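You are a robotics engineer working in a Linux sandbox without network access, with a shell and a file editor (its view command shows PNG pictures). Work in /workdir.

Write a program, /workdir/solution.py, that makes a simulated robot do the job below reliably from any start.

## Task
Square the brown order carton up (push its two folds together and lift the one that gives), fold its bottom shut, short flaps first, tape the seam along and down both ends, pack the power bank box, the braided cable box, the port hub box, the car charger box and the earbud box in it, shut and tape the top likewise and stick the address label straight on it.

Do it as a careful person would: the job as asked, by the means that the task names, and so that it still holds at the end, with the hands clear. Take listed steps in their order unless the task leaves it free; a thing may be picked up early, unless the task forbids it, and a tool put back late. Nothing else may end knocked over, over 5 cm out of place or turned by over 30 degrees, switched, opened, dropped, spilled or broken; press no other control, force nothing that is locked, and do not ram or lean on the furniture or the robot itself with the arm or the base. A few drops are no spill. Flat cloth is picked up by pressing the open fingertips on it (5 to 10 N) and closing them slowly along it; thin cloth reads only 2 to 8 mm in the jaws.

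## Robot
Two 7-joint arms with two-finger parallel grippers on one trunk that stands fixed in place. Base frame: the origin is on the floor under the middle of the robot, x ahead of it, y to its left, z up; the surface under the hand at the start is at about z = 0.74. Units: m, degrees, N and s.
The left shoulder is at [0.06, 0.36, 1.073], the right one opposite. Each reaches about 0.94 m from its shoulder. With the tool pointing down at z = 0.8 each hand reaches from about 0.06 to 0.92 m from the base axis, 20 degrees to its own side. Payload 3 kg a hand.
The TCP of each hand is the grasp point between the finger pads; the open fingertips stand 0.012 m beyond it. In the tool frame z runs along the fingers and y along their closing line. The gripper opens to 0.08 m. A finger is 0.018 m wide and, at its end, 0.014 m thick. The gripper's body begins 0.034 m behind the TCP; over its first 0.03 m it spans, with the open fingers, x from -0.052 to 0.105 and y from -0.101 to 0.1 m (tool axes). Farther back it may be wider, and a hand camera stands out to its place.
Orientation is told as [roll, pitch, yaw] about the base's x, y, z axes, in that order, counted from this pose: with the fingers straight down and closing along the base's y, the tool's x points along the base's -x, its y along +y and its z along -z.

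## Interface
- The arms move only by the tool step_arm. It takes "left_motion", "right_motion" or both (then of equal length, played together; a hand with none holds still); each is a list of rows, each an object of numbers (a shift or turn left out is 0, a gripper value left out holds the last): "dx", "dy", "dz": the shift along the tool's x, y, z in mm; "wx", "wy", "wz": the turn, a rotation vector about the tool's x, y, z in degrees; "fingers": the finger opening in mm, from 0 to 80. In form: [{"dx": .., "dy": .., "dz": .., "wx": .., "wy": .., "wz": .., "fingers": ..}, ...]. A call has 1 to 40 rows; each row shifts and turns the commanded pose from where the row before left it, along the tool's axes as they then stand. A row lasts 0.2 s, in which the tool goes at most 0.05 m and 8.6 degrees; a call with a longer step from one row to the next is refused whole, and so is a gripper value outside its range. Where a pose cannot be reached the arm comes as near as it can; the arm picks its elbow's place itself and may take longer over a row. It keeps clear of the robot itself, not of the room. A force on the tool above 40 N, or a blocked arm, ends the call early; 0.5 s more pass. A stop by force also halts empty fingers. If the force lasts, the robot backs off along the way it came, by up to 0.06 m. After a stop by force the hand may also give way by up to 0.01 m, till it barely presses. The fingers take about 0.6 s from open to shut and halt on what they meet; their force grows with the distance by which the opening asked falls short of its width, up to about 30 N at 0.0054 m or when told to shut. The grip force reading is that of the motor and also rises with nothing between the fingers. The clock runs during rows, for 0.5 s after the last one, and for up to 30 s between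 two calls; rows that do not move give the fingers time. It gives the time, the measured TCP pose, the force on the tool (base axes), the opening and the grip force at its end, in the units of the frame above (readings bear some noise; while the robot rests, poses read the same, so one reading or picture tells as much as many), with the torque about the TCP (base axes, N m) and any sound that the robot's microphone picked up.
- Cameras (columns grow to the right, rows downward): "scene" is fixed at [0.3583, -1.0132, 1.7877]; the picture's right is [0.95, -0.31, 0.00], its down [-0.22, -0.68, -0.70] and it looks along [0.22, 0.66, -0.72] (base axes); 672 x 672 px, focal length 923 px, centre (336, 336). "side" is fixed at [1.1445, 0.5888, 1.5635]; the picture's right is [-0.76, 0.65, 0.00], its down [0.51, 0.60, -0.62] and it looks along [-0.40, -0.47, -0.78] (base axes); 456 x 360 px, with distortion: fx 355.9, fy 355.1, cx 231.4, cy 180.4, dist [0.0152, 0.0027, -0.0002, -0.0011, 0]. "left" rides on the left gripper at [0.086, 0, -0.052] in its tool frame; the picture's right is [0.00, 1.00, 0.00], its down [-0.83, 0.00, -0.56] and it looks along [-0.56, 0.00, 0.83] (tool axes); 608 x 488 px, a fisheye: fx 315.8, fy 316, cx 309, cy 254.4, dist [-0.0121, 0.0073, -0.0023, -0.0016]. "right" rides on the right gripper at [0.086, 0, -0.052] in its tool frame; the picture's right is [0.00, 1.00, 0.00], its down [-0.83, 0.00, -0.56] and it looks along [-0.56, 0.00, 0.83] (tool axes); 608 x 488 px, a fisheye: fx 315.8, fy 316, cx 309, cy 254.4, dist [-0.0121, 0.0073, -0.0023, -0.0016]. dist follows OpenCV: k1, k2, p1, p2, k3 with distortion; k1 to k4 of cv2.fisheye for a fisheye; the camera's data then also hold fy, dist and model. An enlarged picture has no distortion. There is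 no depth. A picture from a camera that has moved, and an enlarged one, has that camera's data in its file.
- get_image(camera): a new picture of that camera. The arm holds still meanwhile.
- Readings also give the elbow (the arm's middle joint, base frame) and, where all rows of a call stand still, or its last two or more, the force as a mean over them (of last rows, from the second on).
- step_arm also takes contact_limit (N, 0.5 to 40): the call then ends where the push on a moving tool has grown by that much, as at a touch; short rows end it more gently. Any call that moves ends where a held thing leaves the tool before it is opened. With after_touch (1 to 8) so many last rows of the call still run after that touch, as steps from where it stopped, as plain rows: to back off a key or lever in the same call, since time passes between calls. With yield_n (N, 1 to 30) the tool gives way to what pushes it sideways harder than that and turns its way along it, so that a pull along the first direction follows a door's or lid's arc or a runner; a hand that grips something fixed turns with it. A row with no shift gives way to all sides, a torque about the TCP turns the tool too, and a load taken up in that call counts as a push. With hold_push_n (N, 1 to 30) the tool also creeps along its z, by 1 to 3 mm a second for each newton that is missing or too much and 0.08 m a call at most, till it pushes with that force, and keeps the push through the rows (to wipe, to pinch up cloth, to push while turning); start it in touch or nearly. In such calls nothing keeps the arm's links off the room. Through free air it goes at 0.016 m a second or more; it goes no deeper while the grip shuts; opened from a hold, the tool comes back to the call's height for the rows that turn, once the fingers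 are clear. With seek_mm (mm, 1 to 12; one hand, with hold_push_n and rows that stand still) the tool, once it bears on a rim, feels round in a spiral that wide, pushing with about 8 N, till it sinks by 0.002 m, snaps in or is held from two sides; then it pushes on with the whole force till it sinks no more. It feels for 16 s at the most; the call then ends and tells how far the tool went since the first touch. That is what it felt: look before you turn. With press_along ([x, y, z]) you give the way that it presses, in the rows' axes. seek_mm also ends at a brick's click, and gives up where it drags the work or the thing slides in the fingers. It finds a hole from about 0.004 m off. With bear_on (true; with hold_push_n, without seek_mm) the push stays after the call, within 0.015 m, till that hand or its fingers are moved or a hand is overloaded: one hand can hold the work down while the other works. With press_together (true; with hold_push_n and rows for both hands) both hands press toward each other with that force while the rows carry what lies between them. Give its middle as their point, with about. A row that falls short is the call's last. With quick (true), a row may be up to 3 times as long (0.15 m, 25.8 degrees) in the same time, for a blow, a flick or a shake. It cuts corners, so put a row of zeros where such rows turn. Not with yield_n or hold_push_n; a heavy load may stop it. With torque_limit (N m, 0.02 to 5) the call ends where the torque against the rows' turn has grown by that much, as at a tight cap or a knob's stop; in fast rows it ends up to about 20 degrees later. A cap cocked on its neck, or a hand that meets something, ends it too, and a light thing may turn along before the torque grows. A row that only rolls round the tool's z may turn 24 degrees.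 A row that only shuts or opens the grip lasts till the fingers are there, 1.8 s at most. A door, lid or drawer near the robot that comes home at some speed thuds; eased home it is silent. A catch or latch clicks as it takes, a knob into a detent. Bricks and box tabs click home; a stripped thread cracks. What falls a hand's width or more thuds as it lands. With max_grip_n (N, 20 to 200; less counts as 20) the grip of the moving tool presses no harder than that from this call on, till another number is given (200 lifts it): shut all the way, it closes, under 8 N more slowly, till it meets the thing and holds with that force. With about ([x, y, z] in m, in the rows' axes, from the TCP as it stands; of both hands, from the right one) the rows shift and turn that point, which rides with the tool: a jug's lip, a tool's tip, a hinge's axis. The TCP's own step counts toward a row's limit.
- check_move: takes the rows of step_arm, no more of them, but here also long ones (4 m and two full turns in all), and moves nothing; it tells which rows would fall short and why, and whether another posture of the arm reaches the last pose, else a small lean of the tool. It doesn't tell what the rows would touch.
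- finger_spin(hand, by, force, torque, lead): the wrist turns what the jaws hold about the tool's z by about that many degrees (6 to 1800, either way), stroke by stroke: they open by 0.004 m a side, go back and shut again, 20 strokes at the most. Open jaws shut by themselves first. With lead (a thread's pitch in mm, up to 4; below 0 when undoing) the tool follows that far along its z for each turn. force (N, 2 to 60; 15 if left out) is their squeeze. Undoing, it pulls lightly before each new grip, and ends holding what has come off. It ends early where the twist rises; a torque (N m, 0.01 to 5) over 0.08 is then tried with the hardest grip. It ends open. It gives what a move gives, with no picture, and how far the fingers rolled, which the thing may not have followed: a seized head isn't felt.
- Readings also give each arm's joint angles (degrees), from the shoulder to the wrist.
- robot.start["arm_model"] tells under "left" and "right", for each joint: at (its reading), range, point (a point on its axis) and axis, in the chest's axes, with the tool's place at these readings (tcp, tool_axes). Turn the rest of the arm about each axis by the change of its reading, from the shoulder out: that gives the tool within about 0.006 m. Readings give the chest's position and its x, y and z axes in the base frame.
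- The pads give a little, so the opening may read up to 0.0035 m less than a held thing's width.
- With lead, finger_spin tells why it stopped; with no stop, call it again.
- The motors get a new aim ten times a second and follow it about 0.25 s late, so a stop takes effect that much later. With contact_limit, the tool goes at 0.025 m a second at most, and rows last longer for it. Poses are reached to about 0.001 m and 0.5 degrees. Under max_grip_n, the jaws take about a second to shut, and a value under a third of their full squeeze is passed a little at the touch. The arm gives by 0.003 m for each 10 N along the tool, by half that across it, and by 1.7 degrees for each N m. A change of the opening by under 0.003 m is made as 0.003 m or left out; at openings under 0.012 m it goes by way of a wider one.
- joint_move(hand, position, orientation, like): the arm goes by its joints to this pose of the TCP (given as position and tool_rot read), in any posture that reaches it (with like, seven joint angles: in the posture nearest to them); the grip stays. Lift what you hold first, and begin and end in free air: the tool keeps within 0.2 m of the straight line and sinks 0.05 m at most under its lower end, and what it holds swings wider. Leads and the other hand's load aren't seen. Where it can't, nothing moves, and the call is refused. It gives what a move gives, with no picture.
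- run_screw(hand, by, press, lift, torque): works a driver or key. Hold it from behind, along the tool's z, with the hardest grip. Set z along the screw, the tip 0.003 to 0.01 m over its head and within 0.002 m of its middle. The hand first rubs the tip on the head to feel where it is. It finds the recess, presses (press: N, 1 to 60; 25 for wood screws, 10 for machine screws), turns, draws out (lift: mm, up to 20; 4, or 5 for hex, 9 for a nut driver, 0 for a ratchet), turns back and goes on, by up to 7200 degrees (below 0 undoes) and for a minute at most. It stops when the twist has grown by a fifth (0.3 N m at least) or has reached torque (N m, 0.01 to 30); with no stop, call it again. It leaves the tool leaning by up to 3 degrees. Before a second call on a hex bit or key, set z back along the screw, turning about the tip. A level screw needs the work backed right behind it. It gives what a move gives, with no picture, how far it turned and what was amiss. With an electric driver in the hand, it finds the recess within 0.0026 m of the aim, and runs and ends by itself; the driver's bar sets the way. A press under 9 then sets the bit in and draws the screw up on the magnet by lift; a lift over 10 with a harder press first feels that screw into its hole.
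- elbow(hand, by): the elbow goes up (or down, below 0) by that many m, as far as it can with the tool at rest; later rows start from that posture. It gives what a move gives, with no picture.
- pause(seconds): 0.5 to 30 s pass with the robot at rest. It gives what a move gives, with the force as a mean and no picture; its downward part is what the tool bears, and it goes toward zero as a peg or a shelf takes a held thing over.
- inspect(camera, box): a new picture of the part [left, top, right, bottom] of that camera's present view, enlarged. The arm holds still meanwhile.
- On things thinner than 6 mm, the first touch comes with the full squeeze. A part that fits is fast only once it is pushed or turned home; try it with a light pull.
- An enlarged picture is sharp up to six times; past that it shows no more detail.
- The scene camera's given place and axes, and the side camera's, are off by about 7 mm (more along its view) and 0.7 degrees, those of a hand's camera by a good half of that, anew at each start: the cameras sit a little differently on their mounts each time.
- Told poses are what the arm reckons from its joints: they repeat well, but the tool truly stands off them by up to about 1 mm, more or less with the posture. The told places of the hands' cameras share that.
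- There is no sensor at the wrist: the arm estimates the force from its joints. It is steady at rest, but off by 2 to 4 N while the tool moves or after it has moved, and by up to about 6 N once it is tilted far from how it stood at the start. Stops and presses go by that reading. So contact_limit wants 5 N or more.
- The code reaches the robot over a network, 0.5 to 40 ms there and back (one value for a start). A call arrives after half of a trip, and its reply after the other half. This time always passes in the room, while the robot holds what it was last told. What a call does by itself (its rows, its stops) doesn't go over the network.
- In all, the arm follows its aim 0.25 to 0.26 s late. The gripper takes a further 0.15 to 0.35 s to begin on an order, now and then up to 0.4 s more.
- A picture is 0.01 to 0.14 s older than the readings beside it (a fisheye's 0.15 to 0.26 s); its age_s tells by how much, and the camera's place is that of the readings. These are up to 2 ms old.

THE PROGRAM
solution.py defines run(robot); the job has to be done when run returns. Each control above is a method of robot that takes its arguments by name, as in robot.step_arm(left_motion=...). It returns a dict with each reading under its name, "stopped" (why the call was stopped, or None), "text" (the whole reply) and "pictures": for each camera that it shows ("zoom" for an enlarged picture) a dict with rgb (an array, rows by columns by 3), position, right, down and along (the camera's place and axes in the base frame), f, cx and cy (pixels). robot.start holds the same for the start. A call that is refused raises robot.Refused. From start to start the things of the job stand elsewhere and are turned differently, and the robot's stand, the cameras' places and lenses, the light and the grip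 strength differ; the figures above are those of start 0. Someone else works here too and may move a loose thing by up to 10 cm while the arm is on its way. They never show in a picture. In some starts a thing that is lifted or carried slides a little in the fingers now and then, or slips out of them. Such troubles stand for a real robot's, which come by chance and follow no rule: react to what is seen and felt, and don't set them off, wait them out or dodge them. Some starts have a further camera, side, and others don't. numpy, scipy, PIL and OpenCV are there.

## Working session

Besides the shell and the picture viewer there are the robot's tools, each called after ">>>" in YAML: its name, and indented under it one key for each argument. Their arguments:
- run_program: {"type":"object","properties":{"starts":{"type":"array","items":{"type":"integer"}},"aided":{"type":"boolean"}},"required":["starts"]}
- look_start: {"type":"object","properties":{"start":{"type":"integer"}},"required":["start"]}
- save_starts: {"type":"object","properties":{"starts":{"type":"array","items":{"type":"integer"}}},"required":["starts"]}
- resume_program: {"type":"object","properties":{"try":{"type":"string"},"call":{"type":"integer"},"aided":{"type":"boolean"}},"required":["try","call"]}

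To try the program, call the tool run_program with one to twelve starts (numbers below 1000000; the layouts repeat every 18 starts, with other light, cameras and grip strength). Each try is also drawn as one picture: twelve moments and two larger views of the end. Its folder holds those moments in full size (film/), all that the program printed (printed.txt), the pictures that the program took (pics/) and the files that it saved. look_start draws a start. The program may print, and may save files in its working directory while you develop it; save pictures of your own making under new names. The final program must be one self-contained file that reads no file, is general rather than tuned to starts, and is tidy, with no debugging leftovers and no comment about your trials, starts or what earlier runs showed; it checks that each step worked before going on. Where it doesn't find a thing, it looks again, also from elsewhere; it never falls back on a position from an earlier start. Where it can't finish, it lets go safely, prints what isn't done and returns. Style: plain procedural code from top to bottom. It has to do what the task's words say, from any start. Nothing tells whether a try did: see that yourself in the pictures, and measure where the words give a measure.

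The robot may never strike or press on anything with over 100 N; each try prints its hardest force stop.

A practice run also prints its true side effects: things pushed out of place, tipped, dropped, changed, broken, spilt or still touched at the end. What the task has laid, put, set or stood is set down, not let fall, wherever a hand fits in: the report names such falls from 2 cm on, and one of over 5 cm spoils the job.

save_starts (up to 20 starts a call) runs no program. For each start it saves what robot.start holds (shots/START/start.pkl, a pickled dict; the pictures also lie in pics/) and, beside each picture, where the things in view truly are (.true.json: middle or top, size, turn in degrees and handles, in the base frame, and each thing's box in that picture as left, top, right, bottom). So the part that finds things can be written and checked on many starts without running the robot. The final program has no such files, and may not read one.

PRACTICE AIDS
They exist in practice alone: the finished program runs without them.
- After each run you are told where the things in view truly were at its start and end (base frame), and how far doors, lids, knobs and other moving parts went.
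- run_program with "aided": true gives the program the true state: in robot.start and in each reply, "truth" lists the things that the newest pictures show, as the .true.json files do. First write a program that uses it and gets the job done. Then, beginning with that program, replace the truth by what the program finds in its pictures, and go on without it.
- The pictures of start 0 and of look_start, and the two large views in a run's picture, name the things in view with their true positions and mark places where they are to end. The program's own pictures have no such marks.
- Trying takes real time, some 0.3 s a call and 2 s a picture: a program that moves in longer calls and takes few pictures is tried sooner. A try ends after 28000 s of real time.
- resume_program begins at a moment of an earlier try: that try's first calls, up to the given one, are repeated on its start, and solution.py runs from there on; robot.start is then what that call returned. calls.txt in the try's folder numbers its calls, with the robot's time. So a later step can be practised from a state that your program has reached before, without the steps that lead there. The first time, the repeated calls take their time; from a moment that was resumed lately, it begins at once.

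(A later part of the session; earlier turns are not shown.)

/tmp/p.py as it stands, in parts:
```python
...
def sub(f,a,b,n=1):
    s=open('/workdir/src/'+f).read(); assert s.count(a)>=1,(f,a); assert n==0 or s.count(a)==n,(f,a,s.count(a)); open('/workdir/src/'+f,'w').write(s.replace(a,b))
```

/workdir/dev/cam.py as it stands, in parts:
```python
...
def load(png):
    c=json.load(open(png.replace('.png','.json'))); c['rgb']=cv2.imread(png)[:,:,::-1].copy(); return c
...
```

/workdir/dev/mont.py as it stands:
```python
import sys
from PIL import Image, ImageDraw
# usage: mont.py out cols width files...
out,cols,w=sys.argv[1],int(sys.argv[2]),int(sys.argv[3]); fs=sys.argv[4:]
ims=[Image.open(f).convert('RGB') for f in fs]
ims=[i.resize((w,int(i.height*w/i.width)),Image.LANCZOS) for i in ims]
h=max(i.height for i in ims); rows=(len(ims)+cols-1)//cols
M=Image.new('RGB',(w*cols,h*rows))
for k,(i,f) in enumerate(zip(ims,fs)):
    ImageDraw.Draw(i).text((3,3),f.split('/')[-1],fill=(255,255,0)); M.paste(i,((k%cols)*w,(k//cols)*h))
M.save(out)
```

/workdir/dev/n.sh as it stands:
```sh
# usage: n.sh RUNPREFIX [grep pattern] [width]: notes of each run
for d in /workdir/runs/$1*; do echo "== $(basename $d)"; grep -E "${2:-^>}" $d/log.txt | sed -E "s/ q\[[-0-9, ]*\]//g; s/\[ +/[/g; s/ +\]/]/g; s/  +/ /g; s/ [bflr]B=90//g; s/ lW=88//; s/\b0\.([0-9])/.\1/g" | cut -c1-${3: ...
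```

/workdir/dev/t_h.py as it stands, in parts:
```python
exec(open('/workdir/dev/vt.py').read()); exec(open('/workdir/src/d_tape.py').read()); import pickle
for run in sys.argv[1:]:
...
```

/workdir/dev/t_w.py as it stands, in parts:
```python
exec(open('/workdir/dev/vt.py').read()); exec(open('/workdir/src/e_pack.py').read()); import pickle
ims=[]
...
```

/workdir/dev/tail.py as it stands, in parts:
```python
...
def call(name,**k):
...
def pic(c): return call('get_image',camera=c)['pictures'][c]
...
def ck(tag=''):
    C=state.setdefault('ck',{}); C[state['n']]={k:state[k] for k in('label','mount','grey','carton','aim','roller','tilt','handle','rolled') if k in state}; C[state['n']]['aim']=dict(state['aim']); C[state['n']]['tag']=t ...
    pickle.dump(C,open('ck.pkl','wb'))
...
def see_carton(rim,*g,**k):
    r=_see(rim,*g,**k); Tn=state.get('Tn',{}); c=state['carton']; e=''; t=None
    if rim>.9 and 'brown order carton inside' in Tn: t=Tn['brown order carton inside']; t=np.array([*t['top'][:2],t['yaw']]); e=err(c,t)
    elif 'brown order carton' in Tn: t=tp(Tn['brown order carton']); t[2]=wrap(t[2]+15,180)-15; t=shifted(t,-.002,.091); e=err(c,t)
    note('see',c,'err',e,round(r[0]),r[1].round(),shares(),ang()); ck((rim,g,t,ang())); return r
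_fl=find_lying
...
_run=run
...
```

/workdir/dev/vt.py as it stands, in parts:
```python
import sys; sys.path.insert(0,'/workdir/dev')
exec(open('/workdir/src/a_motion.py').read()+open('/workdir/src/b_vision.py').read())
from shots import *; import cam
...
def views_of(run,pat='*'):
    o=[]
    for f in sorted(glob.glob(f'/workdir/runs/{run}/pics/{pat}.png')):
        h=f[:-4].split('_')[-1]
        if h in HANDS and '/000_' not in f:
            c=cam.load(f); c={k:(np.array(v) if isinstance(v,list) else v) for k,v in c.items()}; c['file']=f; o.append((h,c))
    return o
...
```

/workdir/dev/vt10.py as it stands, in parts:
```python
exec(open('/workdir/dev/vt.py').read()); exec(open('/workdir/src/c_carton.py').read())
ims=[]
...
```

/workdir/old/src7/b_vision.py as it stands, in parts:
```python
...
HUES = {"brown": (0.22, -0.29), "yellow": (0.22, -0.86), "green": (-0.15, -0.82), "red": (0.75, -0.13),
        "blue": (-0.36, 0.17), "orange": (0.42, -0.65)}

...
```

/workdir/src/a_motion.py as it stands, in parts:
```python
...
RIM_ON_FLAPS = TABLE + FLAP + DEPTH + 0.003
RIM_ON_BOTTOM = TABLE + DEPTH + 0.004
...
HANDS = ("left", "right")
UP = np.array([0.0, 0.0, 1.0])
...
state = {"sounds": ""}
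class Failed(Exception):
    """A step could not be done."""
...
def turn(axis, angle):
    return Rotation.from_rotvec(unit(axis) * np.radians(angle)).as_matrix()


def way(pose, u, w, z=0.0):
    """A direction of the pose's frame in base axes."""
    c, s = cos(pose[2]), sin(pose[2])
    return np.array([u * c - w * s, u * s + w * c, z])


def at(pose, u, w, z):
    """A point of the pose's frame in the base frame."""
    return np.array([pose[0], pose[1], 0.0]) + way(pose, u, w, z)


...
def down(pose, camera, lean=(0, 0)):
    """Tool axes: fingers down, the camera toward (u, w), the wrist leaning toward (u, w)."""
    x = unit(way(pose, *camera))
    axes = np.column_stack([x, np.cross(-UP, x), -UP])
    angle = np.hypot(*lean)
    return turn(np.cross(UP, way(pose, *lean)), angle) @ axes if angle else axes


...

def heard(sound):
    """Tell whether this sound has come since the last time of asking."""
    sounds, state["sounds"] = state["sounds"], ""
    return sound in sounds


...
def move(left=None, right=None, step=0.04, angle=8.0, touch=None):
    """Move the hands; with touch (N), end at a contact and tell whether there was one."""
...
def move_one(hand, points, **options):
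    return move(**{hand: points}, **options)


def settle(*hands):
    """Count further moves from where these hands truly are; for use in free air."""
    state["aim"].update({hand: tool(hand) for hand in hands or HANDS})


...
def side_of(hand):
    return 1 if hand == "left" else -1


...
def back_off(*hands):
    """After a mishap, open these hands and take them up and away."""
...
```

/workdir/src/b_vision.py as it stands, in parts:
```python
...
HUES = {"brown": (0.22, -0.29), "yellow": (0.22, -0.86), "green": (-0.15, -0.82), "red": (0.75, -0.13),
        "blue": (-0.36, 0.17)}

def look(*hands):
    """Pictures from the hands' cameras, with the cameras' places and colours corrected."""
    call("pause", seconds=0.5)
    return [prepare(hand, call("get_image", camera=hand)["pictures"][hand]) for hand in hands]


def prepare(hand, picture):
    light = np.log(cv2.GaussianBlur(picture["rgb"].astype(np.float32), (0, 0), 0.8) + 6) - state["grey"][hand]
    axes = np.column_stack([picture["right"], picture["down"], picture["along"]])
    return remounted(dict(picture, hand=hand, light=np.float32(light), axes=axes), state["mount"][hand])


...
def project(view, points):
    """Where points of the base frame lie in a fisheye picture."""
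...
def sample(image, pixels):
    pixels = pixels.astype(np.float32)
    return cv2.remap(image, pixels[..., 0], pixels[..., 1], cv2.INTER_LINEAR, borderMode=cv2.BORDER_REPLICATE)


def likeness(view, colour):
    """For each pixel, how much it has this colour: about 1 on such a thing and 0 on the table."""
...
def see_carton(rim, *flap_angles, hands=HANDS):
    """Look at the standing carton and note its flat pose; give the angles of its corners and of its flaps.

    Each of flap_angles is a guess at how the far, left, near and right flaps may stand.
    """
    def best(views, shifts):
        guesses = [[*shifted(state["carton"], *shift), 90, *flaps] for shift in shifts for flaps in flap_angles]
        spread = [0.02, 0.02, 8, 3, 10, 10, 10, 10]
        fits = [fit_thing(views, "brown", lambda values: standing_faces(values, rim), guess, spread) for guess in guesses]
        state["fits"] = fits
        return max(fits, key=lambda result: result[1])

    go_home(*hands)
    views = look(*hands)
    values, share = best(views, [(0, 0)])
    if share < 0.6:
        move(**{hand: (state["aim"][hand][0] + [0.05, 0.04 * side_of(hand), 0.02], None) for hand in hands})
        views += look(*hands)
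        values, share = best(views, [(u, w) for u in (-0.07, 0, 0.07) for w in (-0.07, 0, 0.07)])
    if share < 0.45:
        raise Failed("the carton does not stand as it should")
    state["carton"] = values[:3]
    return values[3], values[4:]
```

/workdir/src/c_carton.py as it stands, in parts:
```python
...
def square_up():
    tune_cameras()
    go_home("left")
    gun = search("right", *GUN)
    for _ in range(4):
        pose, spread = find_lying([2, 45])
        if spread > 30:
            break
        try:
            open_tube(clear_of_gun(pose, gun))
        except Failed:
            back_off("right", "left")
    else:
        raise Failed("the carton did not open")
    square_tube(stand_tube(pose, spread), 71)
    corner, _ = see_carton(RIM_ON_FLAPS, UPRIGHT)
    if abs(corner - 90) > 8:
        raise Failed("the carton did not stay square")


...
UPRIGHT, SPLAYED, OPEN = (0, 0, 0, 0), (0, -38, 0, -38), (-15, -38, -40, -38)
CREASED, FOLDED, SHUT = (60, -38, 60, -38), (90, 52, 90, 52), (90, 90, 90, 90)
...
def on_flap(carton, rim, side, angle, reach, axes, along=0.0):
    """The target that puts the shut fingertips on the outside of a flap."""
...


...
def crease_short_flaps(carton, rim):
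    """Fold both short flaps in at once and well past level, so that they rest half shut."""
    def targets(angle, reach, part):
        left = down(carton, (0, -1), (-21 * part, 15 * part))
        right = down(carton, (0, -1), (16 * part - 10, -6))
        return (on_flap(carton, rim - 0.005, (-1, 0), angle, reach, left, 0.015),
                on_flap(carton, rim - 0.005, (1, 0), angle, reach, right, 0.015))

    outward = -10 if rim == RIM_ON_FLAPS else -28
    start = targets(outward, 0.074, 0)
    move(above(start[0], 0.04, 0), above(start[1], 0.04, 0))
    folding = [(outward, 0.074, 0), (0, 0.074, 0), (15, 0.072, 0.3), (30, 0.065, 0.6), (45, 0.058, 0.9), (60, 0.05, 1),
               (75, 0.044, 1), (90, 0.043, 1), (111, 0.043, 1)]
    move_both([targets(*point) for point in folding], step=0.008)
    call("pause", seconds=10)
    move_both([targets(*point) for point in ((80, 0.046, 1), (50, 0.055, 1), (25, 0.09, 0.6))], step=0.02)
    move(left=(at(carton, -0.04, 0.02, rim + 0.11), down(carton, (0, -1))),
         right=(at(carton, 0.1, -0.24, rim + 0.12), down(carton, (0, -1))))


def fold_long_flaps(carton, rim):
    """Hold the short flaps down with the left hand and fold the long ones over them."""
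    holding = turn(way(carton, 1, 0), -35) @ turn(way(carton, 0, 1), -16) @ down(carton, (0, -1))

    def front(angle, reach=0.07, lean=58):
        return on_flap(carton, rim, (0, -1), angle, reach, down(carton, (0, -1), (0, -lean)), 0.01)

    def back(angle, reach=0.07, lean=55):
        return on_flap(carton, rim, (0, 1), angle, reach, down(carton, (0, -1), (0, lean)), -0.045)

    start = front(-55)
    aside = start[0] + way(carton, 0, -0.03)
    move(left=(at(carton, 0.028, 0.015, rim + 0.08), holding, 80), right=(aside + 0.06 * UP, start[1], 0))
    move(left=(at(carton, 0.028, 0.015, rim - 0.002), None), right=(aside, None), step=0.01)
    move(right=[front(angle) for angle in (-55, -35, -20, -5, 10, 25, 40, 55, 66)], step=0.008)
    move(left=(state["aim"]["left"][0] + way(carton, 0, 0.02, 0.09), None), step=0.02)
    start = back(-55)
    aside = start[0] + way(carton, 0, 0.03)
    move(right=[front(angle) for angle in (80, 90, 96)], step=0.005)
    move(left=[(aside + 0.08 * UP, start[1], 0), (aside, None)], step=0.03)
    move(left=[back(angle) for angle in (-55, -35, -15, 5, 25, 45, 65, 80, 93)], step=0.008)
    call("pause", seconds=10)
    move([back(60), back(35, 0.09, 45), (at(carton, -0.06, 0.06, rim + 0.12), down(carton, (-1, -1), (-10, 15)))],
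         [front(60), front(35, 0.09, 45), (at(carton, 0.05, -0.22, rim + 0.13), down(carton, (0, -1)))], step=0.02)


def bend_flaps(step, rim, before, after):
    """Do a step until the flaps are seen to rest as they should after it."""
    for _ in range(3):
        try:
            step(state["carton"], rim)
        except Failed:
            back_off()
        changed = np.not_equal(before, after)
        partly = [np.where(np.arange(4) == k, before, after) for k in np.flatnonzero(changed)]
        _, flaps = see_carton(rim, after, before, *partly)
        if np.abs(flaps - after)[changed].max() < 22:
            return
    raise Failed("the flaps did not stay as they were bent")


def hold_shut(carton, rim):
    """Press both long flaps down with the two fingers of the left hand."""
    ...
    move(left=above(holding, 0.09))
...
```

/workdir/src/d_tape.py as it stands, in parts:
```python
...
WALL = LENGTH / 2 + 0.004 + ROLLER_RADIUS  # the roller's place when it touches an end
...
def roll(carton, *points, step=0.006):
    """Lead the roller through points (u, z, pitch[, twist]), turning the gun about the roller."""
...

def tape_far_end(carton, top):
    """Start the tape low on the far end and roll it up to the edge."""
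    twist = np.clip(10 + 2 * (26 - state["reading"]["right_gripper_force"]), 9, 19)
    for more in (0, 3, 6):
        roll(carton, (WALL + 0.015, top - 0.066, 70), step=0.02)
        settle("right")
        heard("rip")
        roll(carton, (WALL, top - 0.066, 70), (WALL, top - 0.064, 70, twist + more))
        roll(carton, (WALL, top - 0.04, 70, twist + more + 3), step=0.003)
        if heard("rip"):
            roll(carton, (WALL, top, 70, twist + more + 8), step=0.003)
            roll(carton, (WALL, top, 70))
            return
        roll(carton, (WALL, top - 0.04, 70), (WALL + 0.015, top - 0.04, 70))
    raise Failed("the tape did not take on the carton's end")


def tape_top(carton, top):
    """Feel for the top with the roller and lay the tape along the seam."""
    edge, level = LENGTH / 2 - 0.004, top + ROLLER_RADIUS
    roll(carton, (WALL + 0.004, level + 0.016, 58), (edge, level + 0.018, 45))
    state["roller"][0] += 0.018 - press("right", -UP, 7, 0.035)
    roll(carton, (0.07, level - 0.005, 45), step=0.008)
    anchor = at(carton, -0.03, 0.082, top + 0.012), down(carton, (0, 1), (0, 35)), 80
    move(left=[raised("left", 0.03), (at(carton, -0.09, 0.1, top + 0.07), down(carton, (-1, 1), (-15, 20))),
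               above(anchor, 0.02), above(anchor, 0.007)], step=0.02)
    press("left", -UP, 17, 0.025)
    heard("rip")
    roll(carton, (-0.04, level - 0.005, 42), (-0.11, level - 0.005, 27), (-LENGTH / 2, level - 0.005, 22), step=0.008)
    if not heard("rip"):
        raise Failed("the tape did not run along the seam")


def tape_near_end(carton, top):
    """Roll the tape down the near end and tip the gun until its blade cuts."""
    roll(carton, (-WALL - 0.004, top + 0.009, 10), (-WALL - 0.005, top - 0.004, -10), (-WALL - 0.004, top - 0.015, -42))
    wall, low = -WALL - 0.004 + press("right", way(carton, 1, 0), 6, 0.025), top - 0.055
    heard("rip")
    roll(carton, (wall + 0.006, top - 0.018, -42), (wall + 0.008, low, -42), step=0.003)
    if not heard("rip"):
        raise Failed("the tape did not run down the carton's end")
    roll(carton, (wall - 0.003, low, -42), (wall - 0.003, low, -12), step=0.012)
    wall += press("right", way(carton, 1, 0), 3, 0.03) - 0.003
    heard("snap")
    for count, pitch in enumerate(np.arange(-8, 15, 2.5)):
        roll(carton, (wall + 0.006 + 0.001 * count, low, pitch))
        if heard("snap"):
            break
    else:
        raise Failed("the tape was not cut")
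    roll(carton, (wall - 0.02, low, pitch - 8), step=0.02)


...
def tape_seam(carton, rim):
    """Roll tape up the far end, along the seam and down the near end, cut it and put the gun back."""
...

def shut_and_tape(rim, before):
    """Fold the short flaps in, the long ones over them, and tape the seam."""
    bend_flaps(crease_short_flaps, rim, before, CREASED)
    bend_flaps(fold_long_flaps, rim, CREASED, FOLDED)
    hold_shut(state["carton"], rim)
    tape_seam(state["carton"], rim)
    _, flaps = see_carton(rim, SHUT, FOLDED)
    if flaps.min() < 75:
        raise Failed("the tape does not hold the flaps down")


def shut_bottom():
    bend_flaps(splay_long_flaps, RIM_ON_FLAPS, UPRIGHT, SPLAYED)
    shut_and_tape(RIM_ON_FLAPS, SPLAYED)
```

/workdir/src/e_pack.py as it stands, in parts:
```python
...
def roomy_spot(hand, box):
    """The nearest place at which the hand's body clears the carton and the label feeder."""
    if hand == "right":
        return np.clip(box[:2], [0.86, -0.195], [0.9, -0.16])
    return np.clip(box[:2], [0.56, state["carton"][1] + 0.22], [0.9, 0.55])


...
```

```bash
cd /workdir; sh dev/n.sh 089 '^>|!' 210; ls runs/089_start2/pics/*.png | tail -14; python3 dev/mont.py /tmp/m.png 3 600 $(ls runs/089_start2/pics/*zoom.png | tail -3) $(ls runs/089_start2/pics/*right.png | tail -3)
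```

```text
== 089_start2
> 587 label [.9 -.395 -29.411] err [.9 -.7 .6] [1.0, .5, .44, .47]
> 590 label [.899 -.395 -29.406] err [.3 -1.4 .6] [1.0, .44, .47, .47]
> 598 label w .0004 43.0 {'name': 'address label', 'centre': [.924, -.408, .963], 'size': [.076, .114, .0], 'yaw': -119.0, 'tilt': 67, 'foot_top_z': [.911, 1.015]}
> 607 label [.721 .018 -32.154] err [.8 -2.1 -.2] [1.0, .5, .34, .41]
> 630 label [.72 .018 -32.207] err [.4 -2.1 -.2] [1.0, .5, .44, .38]
runs/089_start2/pics/626_right.png
runs/089_start2/pics/631_left.png
runs/089_start2/pics/632_zoom.png
runs/089_start2/pics/637_right.png
runs/089_start2/pics/638_zoom.png
runs/089_start2/pics/642_right.png
runs/089_start2/pics/645_right.png
runs/089_start2/pics/654_right.png
runs/089_start2/pics/663_right.png
runs/089_start2/pics/687_right.png
runs/089_start2/pics/690_scene.png
runs/089_start2/pics/691_scene.png
runs/089_start2/pics/692_zoom.png
```

View /tmp/m.png

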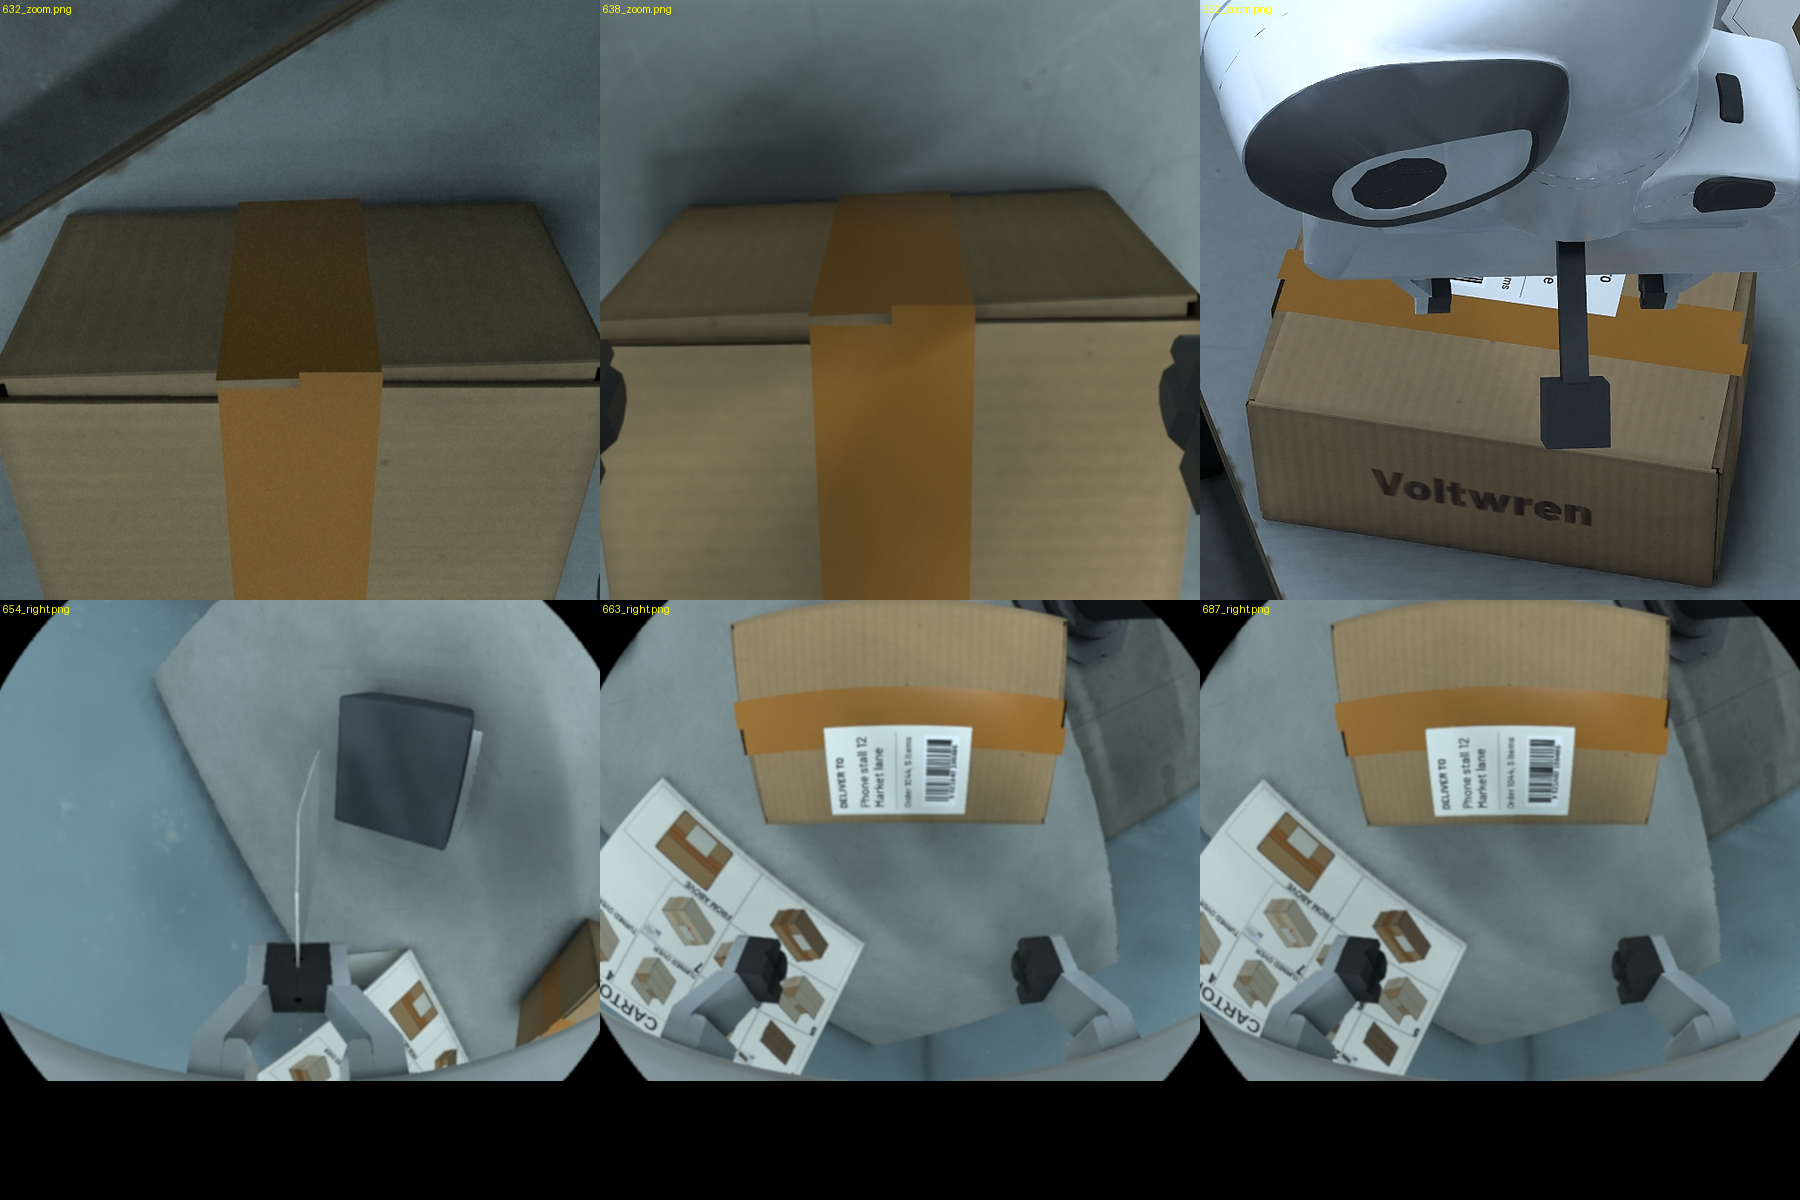

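```bash
cd /workdir; ls runs/*/pics/*zoom.png | head -12; python3 - <<'E'
import cv2
im=cv2.imread('/workdir/runs/087_start3/pics/024_right.png'); a=cv2.resize(im[100:440,0:230],None,fx=2.6,fy=2.6,interpolation=cv2.INTER_CUBIC)
im=cv2.imread('/workdir/runs/087_start3/pics/015_right.png'); b=cv2.resize(im[270:488,250:510],None,fx=4,fy=4,interpolation=cv2.INTER_CUBIC)[::-1,::-1]
import numpy as np
h=min(a.shape[0],b.shape[0]); cv2.imwrite('/tmp/m.png',np.hstack([a[:h],b[:h]]))
E
```

```text
runs/002_start11/pics/003_zoom.png
runs/003_start11/pics/002_zoom.png
runs/003_start11/pics/003_zoom.png
runs/003_start11/pics/004_zoom.png
runs/003_start11/pics/007_zoom.png
runs/003_start11/pics/009_zoom.png
runs/003_start11/pics/012_zoom.png
runs/003_start11/pics/014_zoom.png
runs/003_start11/pics/017_zoom.png
runs/003_start11/pics/019_zoom.png
runs/004_start11/pics/002_zoom.png
runs/004_start11/pics/005_zoom.png
```

View /tmp/m.png

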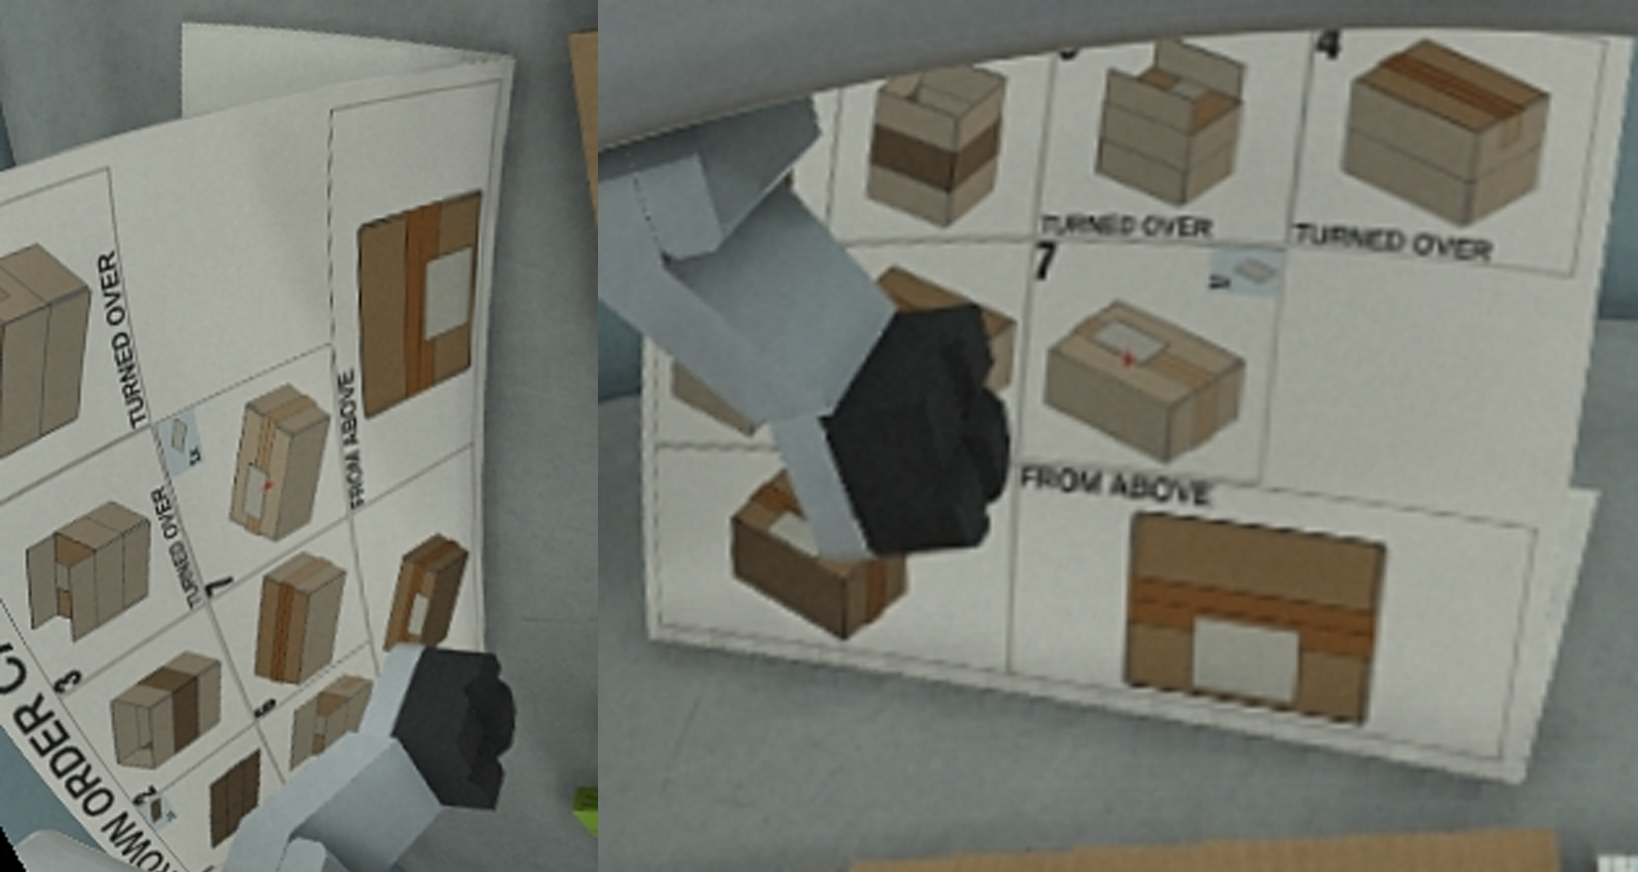

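```bash
cd /workdir; cat > /tmp/e.py <<'E'
exec(open('/tmp/p.py').read())
sub('a_motion.py','''def heard(sound):
    """Tell whether this sound has come since the last time of asking."""
    sounds, state["sounds"] = state["sounds"], ""
    return sound in sounds
''','''def heard():
    """The sounds that have come since the last time of asking."""
    sounds, state["sounds"] = state["sounds"], ""
    return sounds
''')
sub('b_vision.py','''"blue": (-0.36, 0.17)}''','''"blue": (-0.36, 0.17), "orange": (0.42, -0.65)}''')
sub('b_vision.py','''"""Look at the standing carton and note its flat pose; give the angles of its corners and of its flaps.''','''"""Look at the standing carton and note its flat pose and its flaps' angles; give the angle of its corners.''')
sub('b_vision.py','''    state["carton"] = values[:3]
    return values[3], values[4:]''','''    state.update(carton=values[:3], flaps=values[4:])
    return values[3]''')
sub('c_carton.py','''    corner, _ = see_carton(RIM_ON_FLAPS, UPRIGHT)
    if abs(corner - 90) > 8:''','''    if abs(see_carton(RIM_ON_FLAPS, UPRIGHT) - 90) > 8:''')
s=open('/workdir/src/c_carton.py').read()
a=s.index('def fold_long_flaps'); b=s.index('    call("pause", seconds=10)\n    move([back(60)')
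s=s[:a]+'''def fold_long_flaps(carton, rim):
    """Hold the short flaps down with the left hand and fold the long ones over them."""
    def front(angle, reach=0.07, lean=58):
        return on_flap(carton, rim, (0, -1), angle, reach, down(carton, (0, -1), (0, -max(lean, -angle))), 0.01)

    def back(angle, reach=0.07, lean=55):
        return on_flap(carton, rim, (0, 1), angle, reach, down(carton, (0, -1), (0, max(lean, -angle))), -0.045)

    def get_behind(hand, target):
        aside = target[0] + way(carton, 0, 0.03 * side_of(hand))
        move_one(hand, [(aside + 0.08 * UP, target[1], 0), (aside, None)], step=0.03)
        move_one(hand, target, step=0.008)

    back_start, front_start = np.clip(state["flaps"][1::2] - 17, -80, -55)
    get_behind("right", front(front_start))
    folding = [front(angle) for angle in (-50, -35, -20, -5, 10, 25, 40, 55, 66)]
    if state["flaps"][1::2].max() < 0:
        holding = turn(way(carton, 1, 0), -35) @ turn(way(carton, 0, 1), -16) @ down(carton, (0, -1))
        move(left=(at(carton, 0.028, 0.015, rim + 0.08), holding, 80))
        move(left=(at(carton, 0.028, 0.015, rim - 0.002), None), step=0.01)
        move(right=folding, step=0.008)
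        move(left=(state["aim"]["left"][0] + way(carton, 0, 0.02, 0.09), None), step=0.02)
    else:
        move(right=folding, step=0.008)
    move(right=[front(angle) for angle in (80, 90, 96)], step=0.005)
    get_behind("left", back(back_start))
    move(left=[back(angle) for angle in (-50, -35, -15, 5, 25, 45, 65, 80, 93)], step=0.008)
'''+s[b:]
open('/workdir/src/c_carton.py','w').write(s)
sub('c_carton.py','''        _, flaps = see_carton(rim, after, before, *partly)
        if np.abs(flaps - after)''','''        see_carton(rim, after, before, *partly)
        if np.abs(state["flaps"] - after)''')
s=open('/workdir/src/d_tape.py').read()
a=s.index('def tape_far_end'); b=s.index('def tape_top')
s=s[:a]+'''def running():
    """Tell whether the tape has run without a break since the last time of listening."""
    sounds = heard()
    return "rip" in sounds and "snap" not in sounds.split("rip", 1)[1]


def tape_far_end(carton, top):
    """Start the tape low on the far end and roll it up to the edge."""
    least = np.clip(10 + 2 * (26 - state["reading"]["right_gripper_force"]), 11, 19)
    for twist in least + np.array([0, 2, 4, 7]):
        roll(carton, (WALL + 0.015, top - 0.066, 70), step=0.02)
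        settle("right")
        heard()
        roll(carton, (WALL, top - 0.066, 70), (WALL, top - 0.064, 70, twist))
        roll(carton, (WALL, top - 0.052, 70, twist + 2), step=0.003)
        if "rip" in state["sounds"]:
            roll(carton, (WALL, top, 70, twist + 8), step=0.003)
        roll(carton, (WALL, state["rolled"][1], 70))
        if running():
            return
        roll(carton, (WALL + 0.015, state["rolled"][1], 70))
    raise Failed("the tape did not take on the carton's end")


'''+s[b:]
open('/workdir/src/d_tape.py','w').write(s)
sub('d_tape.py','''    heard("rip")
    roll(carton, (-0.04''','''    roll(carton, (-0.04''')
sub('d_tape.py','''    if not heard("rip"):
        raise Failed("the tape did not run along''','''    if not running():
        raise Failed("the tape did not run along''')
sub('d_tape.py','''    heard("rip")
    roll(carton, (wall + 0.006, top''','''    roll(carton, (wall + 0.006, top''')
sub('d_tape.py','''    if not heard("rip"):
        raise Failed("the tape did not run down''','''    if not running():
        raise Failed("the tape did not run down''')
sub('d_tape.py','''    heard("snap")
''','')
sub('d_tape.py','''if heard("snap"):''','''if "snap" in heard():''')
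sub('d_tape.py','''    sounds = heard()
    return "rip" in sounds and "snap" not in sounds.split("rip", 1)[1]''','''    sounds = heard()
    return "rip" in sounds and "snap" not in sounds''')
s=open('/workdir/src/d_tape.py').read()
a=s.index('def shut_and_tape'); b=s.index('def shut_bottom')
s=s[:a]+'''def is_taped(carton, top):
    """Tell whether tape is seen all along the seam, on both of its sides."""
    seam = np.array([[at(carton, u, w, top) for u in np.linspace(-0.12, 0.12, 25)] for w in (-0.008, 0.008)])
    covered = [sample(likeness(view, "orange"), project(view, seam)) > 0.7 for view in look(*HANDS)]
    state["dev"]("taped", *np.mean(covered, (1, 2)))
    return np.any(covered, 0).mean() > 0.85


def shut_and_tape(rim, before):
    """Fold the short flaps in, the long ones over them, and tape the seam."""
    bend_flaps(crease_short_flaps, rim, before, CREASED)
    bend_flaps(fold_long_flaps, rim, CREASED, FOLDED)
    for _ in range(3):
        try:
            hold_shut(state["carton"], rim)
            tape_seam(state["carton"], rim)
            see_carton(rim, SHUT)
            if is_taped(state["carton"], rim + 0.004):
                return
        except Failed:
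            back_off()
            see_carton(rim, SHUT, FOLDED)
    raise Failed("the seam is not taped")


'''+s[b:]
open('/workdir/src/d_tape.py','w').write(s)
sub('e_pack.py','state["carton"][1] + 0.22]','state["carton"][1] + 0.265]')
E
python3 /tmp/e.py; sed -i "s/note('see',c,'err',e,round(r\[0\]),r\[1\].round(),shares(),ang())/note('see',c,'err',e,round(r),state['flaps'].round(),max(shares()),ang())/; s/for k in('label',/for k in('flaps','label',/" dev/tail.py
cat > dev/e1.py <<'E'
def main(robot):
    _run(robot); pic('scene')
E
sh dev/mk.sh; cat > /tmp/t.py <<'E'
exec(open('/workdir/dev/vt.py').read())
import pickle
for run,n,rim in(('088_start2',571,RIM_ON_BOTTOM),('087_start2',208,RIM_ON_FLAPS),('087_start0',None,RIM_ON_FLAPS),('087_start10',None,RIM_ON_FLAPS)):
    C=pickle.load(open(f'/workdir/runs/{run}/ck.pkl','rb'))
    ks=[k for k in C if C[k]['tag']!='lying' and C[k]['tag'][1][0]==(90,90,90,90)]; k=ks[0]; state.update(C[k])
    V=views_of(run); fs=[c['file'] for h,c in V]
    # pictures of both hands taken one after the other
    num=[int(f.split('/')[-1][:3]) for f in fs]
    pairs=[i for i in range(len(V)-1) if V[i][0]=='left' and V[i+1][0]=='right' and num[i+1]==num[i]+1]
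    carton=state['carton']
    seam = np.array([[at(carton, u, w, rim+.004) for u in np.linspace(-0.12, 0.12, 25)] for w in (-0.008, 0.008,-.06,.06)])
    for i in pairs:
        L=[sample(likeness(v,'orange'),project(v,seam)) for v in (prepare(*V[i]),prepare(*V[i+1]))]
        if np.median(L[0][:2])>.6: print(run,num[i],[np.percentile(l[:2],[5,50]).round(2) for l in L],[np.percentile(l[2:],[50,95]).round(2) for l in L])
E
python3 /tmp/t.py
```

```text
088_start2 624 [array([0.92, 0.95]), array([0.95, 0.96])] [array([0.42, 0.44]), array([0.41, 0.42])]
087_start2 241 [array([0.91, 0.93]), array([0.96, 0.97])] [array([0.42, 0.44]), array([0.41, 0.42])]
087_start0 250 [array([0.24, 0.93]), array([0.93, 0.95])] [array([0.42, 0.44]), array([0.42, 0.45])]
087_start10 245 [array([0.25, 0.93]), array([0.9 , 0.93])] [array([0.44, 0.46]), array([0.44, 0.47])]
```

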